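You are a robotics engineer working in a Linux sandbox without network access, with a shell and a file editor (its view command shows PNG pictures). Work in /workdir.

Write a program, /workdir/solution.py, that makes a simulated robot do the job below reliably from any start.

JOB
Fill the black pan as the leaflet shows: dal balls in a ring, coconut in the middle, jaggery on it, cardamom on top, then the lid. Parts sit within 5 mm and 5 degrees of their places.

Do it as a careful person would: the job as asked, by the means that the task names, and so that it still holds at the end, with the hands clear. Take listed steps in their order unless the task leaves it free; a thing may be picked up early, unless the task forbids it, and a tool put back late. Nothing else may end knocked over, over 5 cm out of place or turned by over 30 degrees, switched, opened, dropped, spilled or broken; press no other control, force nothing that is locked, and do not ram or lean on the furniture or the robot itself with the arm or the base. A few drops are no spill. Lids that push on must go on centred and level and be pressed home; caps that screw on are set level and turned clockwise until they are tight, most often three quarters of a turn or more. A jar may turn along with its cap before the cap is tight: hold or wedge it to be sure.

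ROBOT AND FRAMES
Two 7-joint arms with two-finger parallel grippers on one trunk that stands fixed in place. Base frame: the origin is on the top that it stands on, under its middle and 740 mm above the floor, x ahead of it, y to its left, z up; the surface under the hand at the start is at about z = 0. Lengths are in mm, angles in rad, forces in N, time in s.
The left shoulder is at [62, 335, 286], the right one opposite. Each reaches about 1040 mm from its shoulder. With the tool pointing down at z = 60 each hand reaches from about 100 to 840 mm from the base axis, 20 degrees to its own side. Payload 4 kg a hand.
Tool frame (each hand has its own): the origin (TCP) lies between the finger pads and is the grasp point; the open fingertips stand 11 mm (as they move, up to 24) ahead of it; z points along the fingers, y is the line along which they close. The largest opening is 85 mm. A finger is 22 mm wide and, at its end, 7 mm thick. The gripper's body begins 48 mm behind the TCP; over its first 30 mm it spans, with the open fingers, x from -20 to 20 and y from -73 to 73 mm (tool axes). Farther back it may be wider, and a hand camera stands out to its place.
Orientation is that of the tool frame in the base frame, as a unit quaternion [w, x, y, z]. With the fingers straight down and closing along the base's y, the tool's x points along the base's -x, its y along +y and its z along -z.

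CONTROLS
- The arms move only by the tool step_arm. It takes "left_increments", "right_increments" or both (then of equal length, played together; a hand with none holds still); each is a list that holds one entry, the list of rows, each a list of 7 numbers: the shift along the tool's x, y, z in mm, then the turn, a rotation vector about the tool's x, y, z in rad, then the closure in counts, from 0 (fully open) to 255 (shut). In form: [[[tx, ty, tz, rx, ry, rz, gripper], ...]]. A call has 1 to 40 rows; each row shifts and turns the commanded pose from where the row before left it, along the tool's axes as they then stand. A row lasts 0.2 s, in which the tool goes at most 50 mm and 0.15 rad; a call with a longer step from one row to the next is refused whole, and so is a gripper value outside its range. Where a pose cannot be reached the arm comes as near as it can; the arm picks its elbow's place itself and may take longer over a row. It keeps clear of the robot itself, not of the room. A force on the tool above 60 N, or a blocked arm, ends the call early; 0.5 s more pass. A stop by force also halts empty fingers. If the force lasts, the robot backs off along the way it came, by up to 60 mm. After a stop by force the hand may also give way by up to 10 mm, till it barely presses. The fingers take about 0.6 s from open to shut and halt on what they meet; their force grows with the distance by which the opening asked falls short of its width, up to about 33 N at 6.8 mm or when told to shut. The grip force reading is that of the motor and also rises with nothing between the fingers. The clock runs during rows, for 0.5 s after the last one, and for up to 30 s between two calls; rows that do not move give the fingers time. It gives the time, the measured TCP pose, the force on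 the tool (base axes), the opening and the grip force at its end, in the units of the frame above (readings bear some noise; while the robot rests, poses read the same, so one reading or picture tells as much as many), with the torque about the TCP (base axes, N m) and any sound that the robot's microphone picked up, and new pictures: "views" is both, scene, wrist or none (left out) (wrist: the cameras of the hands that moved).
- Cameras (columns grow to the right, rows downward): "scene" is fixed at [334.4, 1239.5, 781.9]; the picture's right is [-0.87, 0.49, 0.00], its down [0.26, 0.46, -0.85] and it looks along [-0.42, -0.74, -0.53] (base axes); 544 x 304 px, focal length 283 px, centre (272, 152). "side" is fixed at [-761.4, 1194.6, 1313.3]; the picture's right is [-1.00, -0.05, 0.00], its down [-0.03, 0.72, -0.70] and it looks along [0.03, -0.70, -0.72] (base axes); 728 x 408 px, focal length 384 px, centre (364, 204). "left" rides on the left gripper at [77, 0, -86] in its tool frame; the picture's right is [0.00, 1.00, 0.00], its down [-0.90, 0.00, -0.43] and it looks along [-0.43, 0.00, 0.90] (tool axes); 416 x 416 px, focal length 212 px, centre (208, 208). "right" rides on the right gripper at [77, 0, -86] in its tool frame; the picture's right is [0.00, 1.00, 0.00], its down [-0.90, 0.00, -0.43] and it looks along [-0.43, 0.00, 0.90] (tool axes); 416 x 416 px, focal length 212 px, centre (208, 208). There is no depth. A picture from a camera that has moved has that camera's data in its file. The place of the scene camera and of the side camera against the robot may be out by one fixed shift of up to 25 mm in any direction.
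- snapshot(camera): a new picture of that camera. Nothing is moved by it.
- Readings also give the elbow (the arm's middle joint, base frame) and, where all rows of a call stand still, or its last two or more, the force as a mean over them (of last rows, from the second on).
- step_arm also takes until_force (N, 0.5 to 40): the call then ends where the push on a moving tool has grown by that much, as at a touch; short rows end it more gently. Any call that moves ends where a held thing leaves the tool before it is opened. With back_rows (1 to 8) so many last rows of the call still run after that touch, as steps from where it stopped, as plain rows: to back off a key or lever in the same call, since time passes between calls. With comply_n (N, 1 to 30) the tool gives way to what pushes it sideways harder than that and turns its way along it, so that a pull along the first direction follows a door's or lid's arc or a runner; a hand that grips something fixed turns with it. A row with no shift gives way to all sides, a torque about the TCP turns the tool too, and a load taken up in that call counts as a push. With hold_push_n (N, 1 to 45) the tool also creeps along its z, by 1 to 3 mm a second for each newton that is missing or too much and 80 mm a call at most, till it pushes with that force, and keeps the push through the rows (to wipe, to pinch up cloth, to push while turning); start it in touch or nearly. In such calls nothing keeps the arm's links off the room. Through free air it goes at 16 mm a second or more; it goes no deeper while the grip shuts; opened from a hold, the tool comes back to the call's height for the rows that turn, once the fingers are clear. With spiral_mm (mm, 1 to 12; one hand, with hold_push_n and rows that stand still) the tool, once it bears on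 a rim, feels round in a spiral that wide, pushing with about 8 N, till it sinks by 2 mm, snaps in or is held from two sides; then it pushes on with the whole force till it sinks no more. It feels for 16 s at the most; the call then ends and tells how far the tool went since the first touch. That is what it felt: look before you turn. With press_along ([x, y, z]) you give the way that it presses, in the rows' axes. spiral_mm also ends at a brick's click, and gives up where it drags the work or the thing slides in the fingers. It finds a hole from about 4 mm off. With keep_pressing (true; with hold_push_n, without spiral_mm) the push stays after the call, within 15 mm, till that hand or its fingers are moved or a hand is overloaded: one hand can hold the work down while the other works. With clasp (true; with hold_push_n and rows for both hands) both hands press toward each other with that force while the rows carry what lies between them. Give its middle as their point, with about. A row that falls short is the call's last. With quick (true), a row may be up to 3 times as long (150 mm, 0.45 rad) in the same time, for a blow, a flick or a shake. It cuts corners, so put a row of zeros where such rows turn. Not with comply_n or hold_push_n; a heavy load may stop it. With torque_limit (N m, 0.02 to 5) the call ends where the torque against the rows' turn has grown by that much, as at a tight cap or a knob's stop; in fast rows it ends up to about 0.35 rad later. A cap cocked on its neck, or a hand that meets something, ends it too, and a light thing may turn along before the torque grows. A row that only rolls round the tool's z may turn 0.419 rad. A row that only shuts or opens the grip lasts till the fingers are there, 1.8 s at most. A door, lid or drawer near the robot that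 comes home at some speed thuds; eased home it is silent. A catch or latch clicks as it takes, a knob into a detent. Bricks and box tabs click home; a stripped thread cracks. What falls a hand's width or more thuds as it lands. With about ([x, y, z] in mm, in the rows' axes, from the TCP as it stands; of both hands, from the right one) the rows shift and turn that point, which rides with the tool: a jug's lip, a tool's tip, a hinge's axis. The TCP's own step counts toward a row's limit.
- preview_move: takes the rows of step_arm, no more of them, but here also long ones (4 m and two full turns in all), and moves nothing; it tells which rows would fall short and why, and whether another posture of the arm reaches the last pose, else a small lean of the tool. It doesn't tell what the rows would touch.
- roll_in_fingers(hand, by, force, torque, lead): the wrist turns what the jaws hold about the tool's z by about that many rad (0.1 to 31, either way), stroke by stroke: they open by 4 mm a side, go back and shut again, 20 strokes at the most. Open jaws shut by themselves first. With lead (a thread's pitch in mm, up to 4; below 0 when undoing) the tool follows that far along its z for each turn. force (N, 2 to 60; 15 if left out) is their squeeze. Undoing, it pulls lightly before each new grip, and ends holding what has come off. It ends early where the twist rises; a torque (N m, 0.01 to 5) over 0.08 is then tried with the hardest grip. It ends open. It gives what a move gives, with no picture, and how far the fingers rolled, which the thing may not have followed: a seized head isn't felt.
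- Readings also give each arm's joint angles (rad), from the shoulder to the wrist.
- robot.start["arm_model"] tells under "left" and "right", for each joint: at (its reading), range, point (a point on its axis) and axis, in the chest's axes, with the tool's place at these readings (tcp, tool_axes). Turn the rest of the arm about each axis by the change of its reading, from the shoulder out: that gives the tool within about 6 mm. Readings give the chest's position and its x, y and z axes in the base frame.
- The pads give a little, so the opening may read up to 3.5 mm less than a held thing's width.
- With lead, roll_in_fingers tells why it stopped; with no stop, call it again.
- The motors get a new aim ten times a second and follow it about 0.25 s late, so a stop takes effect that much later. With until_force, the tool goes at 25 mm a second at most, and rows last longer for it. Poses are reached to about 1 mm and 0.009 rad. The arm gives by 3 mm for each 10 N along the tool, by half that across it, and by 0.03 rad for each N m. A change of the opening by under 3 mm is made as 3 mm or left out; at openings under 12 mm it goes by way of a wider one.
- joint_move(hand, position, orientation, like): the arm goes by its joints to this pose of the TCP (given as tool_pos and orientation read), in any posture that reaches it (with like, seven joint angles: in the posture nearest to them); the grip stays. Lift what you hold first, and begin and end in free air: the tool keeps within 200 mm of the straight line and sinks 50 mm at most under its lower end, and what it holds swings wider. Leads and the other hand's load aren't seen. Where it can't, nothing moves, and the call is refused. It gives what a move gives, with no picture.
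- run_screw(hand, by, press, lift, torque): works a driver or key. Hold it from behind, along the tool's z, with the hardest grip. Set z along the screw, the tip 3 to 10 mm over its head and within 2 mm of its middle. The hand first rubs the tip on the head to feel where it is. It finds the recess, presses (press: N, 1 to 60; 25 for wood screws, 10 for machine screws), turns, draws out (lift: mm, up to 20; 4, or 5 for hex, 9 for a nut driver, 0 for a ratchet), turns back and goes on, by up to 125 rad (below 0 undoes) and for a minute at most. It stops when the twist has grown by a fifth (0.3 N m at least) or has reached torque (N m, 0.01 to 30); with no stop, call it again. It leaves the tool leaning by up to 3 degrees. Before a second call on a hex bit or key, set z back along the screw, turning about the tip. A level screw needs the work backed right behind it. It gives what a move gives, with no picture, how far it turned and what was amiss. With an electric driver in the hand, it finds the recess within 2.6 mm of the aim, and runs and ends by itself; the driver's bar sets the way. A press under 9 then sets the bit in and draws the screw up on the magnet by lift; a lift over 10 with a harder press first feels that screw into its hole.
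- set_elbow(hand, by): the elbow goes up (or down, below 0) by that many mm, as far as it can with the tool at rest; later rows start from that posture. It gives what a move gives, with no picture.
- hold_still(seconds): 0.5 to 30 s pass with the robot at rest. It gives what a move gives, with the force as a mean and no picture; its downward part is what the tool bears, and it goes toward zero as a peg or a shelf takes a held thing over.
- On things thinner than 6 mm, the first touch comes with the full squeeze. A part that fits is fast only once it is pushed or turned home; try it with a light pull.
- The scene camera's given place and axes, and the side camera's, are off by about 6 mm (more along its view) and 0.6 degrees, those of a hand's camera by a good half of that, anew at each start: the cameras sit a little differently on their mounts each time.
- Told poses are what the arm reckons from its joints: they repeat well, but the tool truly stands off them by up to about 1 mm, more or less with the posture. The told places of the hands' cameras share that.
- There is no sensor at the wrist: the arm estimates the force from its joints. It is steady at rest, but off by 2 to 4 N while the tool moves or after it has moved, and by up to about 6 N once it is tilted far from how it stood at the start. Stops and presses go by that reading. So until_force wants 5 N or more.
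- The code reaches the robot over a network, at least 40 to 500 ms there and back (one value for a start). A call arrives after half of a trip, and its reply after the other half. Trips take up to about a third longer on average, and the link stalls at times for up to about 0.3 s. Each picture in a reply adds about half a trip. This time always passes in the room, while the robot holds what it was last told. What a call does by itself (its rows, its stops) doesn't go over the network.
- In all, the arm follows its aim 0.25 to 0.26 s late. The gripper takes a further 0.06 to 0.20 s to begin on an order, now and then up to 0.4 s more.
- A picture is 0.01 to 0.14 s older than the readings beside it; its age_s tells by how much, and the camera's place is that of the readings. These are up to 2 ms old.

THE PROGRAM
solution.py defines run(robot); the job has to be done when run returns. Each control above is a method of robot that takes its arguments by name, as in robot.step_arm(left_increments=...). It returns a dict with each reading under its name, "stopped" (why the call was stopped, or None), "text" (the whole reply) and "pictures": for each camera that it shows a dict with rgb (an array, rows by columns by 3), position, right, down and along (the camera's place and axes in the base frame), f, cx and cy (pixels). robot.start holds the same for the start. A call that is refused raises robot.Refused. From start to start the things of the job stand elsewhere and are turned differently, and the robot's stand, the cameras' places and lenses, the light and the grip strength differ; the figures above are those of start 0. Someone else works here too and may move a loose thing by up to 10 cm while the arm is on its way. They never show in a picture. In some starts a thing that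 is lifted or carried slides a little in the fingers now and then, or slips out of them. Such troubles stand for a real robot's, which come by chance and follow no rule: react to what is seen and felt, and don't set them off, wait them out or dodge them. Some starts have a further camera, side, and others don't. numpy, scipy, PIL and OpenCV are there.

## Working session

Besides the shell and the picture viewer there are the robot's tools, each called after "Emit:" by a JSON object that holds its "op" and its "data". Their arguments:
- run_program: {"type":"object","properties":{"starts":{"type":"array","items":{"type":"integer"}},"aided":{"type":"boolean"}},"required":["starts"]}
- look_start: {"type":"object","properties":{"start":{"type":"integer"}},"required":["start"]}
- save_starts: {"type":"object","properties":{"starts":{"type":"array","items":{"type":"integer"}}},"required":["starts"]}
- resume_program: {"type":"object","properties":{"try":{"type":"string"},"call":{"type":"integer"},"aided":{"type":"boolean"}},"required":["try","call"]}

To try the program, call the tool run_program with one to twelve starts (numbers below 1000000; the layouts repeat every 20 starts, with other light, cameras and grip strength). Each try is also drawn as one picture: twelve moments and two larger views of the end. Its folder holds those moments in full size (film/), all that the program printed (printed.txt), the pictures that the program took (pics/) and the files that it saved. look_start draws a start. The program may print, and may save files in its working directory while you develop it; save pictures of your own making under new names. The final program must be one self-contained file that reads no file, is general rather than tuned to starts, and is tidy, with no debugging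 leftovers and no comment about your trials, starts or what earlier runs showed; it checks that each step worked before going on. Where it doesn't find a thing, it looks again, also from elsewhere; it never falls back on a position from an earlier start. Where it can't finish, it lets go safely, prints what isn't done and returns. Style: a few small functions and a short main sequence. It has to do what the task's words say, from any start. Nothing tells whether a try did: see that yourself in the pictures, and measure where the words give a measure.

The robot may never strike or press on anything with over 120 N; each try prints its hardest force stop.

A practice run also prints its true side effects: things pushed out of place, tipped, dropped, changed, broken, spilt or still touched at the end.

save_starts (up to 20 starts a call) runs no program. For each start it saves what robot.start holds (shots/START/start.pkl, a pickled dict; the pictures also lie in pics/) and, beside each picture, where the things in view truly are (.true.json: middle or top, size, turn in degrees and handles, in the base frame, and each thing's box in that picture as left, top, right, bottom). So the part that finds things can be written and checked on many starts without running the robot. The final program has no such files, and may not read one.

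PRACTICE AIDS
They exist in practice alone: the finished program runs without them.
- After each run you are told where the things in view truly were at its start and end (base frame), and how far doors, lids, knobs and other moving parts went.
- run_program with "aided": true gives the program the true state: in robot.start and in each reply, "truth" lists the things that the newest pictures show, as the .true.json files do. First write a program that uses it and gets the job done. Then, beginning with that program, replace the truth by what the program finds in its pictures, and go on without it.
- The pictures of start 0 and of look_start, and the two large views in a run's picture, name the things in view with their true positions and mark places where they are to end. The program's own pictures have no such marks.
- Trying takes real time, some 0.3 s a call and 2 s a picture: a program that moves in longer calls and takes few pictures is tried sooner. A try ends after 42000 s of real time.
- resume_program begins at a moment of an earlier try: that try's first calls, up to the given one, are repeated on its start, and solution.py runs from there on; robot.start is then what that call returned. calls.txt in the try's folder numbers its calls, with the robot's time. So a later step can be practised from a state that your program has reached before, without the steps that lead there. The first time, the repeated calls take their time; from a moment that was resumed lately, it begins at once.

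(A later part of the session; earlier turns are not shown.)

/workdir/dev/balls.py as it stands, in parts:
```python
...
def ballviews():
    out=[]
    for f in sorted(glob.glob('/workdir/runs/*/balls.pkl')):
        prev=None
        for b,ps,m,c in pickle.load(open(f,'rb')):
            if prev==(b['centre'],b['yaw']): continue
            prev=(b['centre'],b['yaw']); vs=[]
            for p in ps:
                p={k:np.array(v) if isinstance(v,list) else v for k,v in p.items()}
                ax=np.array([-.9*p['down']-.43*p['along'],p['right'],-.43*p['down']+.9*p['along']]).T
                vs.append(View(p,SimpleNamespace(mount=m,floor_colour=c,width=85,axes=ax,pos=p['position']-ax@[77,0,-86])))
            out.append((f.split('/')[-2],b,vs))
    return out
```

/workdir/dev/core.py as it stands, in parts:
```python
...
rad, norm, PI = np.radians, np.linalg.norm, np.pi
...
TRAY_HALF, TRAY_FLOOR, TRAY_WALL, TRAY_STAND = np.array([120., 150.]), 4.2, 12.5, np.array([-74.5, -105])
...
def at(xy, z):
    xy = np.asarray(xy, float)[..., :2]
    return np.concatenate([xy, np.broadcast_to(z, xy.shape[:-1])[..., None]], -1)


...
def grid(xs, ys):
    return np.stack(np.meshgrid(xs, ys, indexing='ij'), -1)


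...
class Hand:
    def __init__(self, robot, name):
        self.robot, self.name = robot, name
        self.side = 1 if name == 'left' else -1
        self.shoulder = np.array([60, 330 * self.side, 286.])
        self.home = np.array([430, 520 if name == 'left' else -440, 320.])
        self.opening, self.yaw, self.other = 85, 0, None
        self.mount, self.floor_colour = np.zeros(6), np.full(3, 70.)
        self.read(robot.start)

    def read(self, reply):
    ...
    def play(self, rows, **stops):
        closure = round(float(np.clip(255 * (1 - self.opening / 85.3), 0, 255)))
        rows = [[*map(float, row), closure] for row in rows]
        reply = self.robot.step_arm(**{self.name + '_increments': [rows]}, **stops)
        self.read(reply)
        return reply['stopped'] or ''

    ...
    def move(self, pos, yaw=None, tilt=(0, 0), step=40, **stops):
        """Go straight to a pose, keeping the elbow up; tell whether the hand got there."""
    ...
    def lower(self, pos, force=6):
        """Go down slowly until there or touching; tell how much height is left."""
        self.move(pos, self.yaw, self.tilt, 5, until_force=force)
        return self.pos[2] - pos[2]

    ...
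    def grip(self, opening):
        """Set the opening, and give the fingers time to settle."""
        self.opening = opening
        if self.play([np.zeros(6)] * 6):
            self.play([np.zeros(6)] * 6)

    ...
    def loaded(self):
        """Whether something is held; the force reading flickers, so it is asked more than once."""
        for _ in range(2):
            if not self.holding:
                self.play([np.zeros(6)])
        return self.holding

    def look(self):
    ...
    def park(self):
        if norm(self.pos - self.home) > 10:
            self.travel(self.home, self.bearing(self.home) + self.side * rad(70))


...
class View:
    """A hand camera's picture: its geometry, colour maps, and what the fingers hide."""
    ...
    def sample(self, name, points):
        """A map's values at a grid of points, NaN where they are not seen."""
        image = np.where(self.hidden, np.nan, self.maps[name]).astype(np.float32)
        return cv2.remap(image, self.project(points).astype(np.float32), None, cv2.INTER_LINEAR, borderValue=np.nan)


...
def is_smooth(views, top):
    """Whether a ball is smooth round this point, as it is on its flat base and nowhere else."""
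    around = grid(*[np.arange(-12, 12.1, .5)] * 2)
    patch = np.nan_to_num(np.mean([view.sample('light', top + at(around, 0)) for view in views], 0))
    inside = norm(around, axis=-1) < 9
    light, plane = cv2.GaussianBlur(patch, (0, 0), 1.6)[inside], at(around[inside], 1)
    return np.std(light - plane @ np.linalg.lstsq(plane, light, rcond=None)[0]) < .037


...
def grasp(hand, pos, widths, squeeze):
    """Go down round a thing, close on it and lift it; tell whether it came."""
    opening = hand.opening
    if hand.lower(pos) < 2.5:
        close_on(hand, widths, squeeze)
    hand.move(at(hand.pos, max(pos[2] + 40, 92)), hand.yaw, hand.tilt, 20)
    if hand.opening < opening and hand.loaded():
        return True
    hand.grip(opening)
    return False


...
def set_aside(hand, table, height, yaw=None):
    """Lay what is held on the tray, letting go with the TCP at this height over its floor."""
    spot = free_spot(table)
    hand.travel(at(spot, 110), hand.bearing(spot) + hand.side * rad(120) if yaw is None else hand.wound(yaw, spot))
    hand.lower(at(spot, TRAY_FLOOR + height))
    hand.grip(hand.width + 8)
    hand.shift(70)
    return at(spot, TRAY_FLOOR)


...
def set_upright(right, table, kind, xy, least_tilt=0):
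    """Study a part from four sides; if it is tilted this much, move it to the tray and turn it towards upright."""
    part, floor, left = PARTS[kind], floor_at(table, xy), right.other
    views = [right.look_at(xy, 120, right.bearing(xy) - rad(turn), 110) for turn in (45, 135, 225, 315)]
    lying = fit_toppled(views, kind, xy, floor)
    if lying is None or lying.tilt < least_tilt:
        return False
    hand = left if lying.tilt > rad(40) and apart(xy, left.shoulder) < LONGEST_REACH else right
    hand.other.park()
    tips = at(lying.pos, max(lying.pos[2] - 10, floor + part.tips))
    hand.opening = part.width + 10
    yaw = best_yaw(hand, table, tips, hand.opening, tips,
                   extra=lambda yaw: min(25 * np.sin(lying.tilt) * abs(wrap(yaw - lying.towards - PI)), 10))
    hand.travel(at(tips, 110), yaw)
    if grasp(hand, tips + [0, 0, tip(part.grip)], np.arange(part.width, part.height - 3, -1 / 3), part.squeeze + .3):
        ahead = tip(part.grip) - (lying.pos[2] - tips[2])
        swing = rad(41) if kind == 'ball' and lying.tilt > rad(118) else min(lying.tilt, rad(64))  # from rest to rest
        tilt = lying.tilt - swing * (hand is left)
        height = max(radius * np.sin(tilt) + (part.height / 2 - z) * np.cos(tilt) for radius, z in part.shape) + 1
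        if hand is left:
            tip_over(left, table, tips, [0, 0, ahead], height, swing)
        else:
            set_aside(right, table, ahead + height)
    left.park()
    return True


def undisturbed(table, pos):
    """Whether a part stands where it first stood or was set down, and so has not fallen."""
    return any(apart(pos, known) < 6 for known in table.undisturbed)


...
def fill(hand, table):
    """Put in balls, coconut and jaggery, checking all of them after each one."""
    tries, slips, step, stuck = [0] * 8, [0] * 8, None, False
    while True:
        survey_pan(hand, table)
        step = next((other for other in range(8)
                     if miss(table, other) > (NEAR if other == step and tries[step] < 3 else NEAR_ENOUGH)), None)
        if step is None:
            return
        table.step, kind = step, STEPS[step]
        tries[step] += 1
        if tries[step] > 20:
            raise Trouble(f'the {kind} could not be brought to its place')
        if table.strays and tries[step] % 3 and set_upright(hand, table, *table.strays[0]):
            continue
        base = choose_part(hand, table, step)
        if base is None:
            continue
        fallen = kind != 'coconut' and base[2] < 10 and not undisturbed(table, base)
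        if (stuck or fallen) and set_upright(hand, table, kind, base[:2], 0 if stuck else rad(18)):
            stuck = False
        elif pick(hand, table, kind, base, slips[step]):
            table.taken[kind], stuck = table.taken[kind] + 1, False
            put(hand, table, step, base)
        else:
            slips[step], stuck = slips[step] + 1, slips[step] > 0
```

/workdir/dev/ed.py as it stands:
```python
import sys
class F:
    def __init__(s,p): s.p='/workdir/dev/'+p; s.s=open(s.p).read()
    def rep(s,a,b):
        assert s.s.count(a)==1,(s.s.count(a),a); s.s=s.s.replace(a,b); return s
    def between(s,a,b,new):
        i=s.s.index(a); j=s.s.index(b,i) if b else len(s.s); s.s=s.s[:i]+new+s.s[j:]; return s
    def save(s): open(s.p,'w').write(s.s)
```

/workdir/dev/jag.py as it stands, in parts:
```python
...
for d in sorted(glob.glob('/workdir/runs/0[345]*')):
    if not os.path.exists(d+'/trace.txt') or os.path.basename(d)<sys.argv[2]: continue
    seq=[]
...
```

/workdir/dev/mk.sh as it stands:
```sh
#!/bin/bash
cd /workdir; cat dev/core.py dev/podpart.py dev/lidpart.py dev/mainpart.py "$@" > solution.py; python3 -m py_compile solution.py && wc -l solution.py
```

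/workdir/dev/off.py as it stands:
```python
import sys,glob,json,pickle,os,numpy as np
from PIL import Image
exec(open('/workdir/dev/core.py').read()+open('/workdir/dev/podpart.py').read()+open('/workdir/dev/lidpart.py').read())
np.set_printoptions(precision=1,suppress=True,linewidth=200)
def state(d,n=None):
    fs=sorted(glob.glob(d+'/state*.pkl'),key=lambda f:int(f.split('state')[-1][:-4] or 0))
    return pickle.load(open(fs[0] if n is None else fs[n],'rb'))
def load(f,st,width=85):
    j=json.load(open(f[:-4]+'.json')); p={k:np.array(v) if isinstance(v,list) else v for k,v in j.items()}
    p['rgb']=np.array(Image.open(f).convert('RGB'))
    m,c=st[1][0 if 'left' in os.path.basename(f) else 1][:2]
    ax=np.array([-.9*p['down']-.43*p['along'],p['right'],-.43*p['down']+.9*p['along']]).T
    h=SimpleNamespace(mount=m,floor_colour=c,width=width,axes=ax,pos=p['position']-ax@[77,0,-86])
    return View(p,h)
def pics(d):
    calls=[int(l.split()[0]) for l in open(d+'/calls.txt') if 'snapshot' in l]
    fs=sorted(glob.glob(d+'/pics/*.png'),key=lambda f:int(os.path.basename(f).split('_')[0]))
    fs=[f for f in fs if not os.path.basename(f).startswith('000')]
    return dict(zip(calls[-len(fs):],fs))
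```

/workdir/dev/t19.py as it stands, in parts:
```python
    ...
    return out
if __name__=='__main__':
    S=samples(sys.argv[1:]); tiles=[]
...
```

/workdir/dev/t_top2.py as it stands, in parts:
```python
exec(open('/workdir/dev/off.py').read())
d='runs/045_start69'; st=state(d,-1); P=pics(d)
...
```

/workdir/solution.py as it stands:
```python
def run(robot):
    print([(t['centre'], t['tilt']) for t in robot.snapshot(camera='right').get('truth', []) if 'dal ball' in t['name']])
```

```bash
cd /workdir; ls runs/*/balls.pkl; cat > /tmp/s1.py <<'E'
exec(open('/workdir/dev/off.py').read())
import re
def mk(p,m,c,width=70):
    ax=np.array([-.9*np.array(p['down'])-.43*np.array(p['along']),p['right'],-.43*np.array(p['down'])+.9*np.array(p['along'])]).T
    return View(p,SimpleNamespace(mount=m,floor_colour=c,width=width,axes=ax,pos=p['position']-ax@[77,0,-86]))
S=[]
for f in sorted(glob.glob('runs/*/balls.pkl')):
    for b,ps,m,c in pickle.load(open(f,'rb')):
        if b['tilt']<5 or b['tilt']>170: S.append((f[5:17]+' t%d'%b['tilt'],np.array(b['centre'][:2]),[mk(p,m,c,85) for p in ps[:4]],4.2))
for d in sorted(glob.glob('runs/04[789]_*')):
    for l in open(d+'/trace.txt'):
        m=re.match(r'(\d+) +fit_toppled \(ball .*\] (\S+)\) -> <pos=\[ *(\S+) +(\S+) .*tilt=(\S+)',l)
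        if m and (float(m[5])<.3 or float(m[5])>3) and d[5:8]=='049':
            P=pics(d); ks=[k for k in P if k<=int(m[1])][-4:]
            S.append((d[14:]+'@'+m[1]+' f'+m[5],np.array([float(m[3]),float(m[4])]),[load(P[k],state(d,3),56) for k in ks],float(m[2])))
if __name__=='__main__':
  ims=[]
  for name,xy,views,floor in S:
    around = grid(*[np.arange(-24, 24.1, .5)] * 2)
    top=at(xy,floor+33)
    each=[np.nan_to_num(view.sample('light', top + at(around, 0))) for view in views]
    patch=np.mean(each,0)
    inside = norm(around, axis=-1) < 9
    light, plane = cv2.GaussianBlur(patch, (0, 0), 1.6)[inside], at(around[inside], 1)
    sd=np.std(light - plane @ np.linalg.lstsq(plane, light, rcond=None)[0])
    print(name,'%.3f'%sd,'level %.0f'%np.exp(light.mean()))
    im=np.clip(128+(patch-light.mean())*400,0,255).astype(np.uint8); im=cv2.resize(im,(160,160)); im=np.dstack([im]*3); cv2.putText(im,name[-12:],(2,14),0,.45,(255,0,0),1); cv2.putText(im,'%.3f'%sd,(2,154),0,.45,(255,0,0),1); ims.append(im)
  while len(ims)%7: ims.append(0*ims[0])
  Image.fromarray(np.vstack([np.hstack(ims[i:i+7]) for i in range(0,len(ims),7)])).save('/tmp/s1.png')
E
python3 /tmp/s1.py | tr '\n' ';'
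```

```text
runs/046_start69/balls.pkl
runs/046_start83/balls.pkl
runs/046_start96/balls.pkl
046_start69/ t0 0.046 level 74;046_start69/ t180 0.030 level 92;046_start69/ t180 0.028 level 83;046_start69/ t180 0.027 level 86;046_start69/ t180 0.027 level 80;046_start69/ t180 0.030 level 80;046_start69/ t180 0.028 level 85;046_start69/ t180 0.028 level 81;046_start69/ t180 0.027 level 85;046_start83/ t0 0.045 level 86;046_start83/ t0 0.045 level 85;046_start83/ t0 0.046 level 85;046_start83/ t0 0.046 level 82;046_start83/ t0 0.053 level 81;046_start83/ t0 0.055 level 80;046_start83/ t0 0.055 level 81;046_start83/ t180 0.025 level 107;046_start83/ t180 0.025 level 95;046_start96/ t0 0.057 level 71;046_start96/ t180 0.026 level 90;046_start96/ t180 0.029 level 78;046_start96/ t180 0.028 level 81;046_start96/ t180 0.029 level 79;103@210 f3.14 0.033 level 78;103@460 f0.00 0.046 level 71;105@217 f0.21 0.043 level 75;116@204 f0.08 0.056 level 59;116@503 f0.08 0.053 level 66;116@720 f0.01 0.051 level 66;116@913 f0.05 0.049 level 66;118@216 f0.24 0.041 level 79;
```

View /tmp/s1.png

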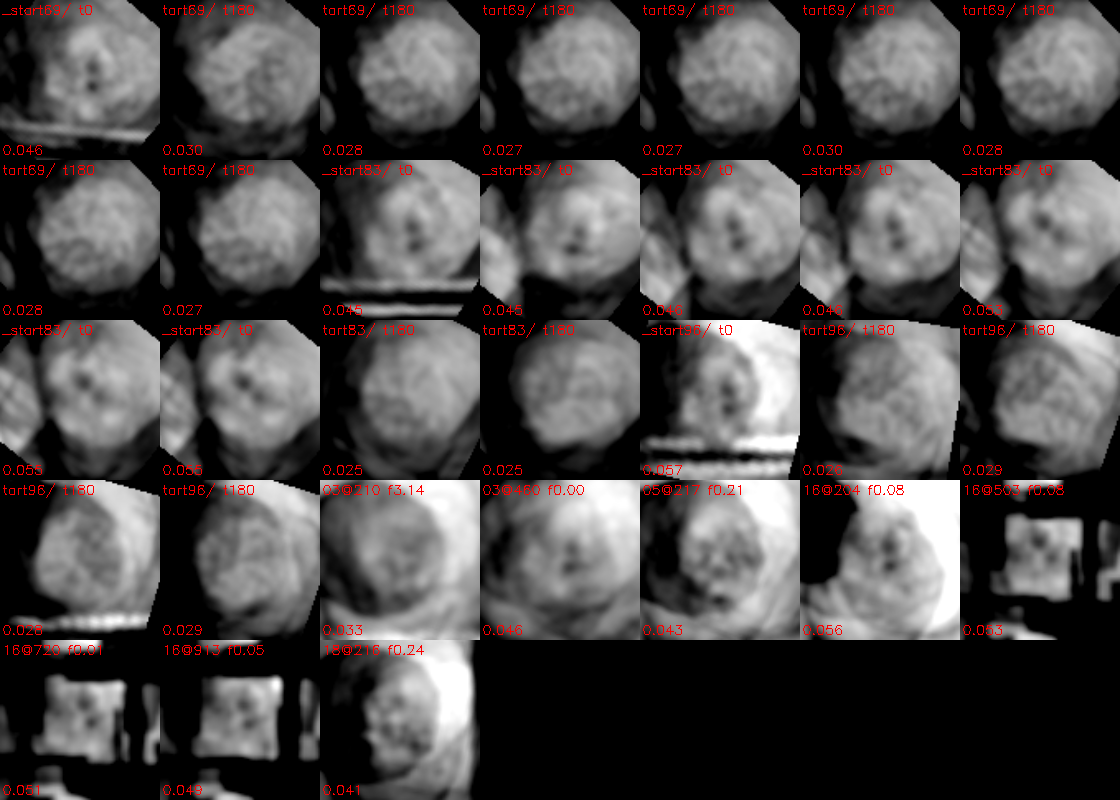

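```bash
cd /workdir; python3 - <<'E'
import sys; sys.path.insert(0,'dev')
from ed import F
f=F('core.py')
f.rep("self.opening, self.yaw, self.other = 85, 0, None","self.opening, self.yaw, self.other, self.has_dropped = 85, 0, None, False")
f.rep('''"""Whether something is held; the force reading flickers, so it is asked more than once."""''','''"""Whether what was taken is still held; the force reading flickers, so it is asked more than once."""''')
f.rep("""                self.play([np.zeros(6)])
        return self.holding""","""                self.play([np.zeros(6)])
        self.has_dropped |= not self.holding
        return self.holding""")
f.rep("""    hand.move(at(hand.pos, max(pos[2] + 40, 92)), hand.yaw, hand.tilt, 20)
    if hand.opening < opening and hand.loaded():""","""    felt = hand.opening < opening and hand.holding
    hand.move(at(hand.pos, max(pos[2] + 40, 92)), hand.yaw, hand.tilt, 20)
    if felt and hand.loaded():""")
f.rep("""    hand.lower(at(spot, TRAY_FLOOR + height))
    hand.grip(hand.width + 8)""","""    if hand.loaded():
        hand.lower(at(spot, TRAY_FLOOR + height))
    hand.grip(hand.width + 8)""")
f.rep("""    left.park()
    return True
""","""    right.has_dropped = True
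    left.park()
    return True
""")
f.rep("fallen = kind != 'coconut' and base[2] < 10 and not undisturbed(table, base)","fallen = hand.has_dropped and kind != 'coconut' and base[2] < 10 and not undisturbed(table, base)")
f.rep("[0]) < .037","[0]) < .034")
f.save()
E
grep -n "has_dropped" dev/core.py; dev/mk.sh dev/trace.py; sed -n '/^def fill(/,$p' dev/core.py
```

```text
103:        self.opening, self.yaw, self.other, self.has_dropped = 85, 0, None, False
229:        self.has_dropped |= not self.holding
818:    right.has_dropped = True
894:        fallen = hand.has_dropped and kind != 'coconut' and base[2] < 10 and not undisturbed(table, base)
1300 solution.py
def fill(hand, table):
    """Put in balls, coconut and jaggery, checking all of them after each one."""
    tries, slips, step, stuck = [0] * 8, [0] * 8, None, False
    while True:
        survey_pan(hand, table)
        step = next((other for other in range(8)
                     if miss(table, other) > (NEAR if other == step and tries[step] < 3 else NEAR_ENOUGH)), None)
        if step is None:
            return
        table.step, kind = step, STEPS[step]
        tries[step] += 1
        if tries[step] > 20:
            raise Trouble(f'the {kind} could not be brought to its place')
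        if table.strays and tries[step] % 3 and set_upright(hand, table, *table.strays[0]):
            continue
        base = choose_part(hand, table, step)
        if base is None:
            continue
        fallen = hand.has_dropped and kind != 'coconut' and base[2] < 10 and not undisturbed(table, base)
        if (stuck or fallen) and set_upright(hand, table, kind, base[:2], 0 if stuck else rad(18)):
            stuck = False
        elif pick(hand, table, kind, base, slips[step]):
            table.taken[kind], stuck = table.taken[kind] + 1, False
            put(hand, table, step, base)
        else:
            slips[step], stuck = slips[step] + 1, slips[step] > 0
```

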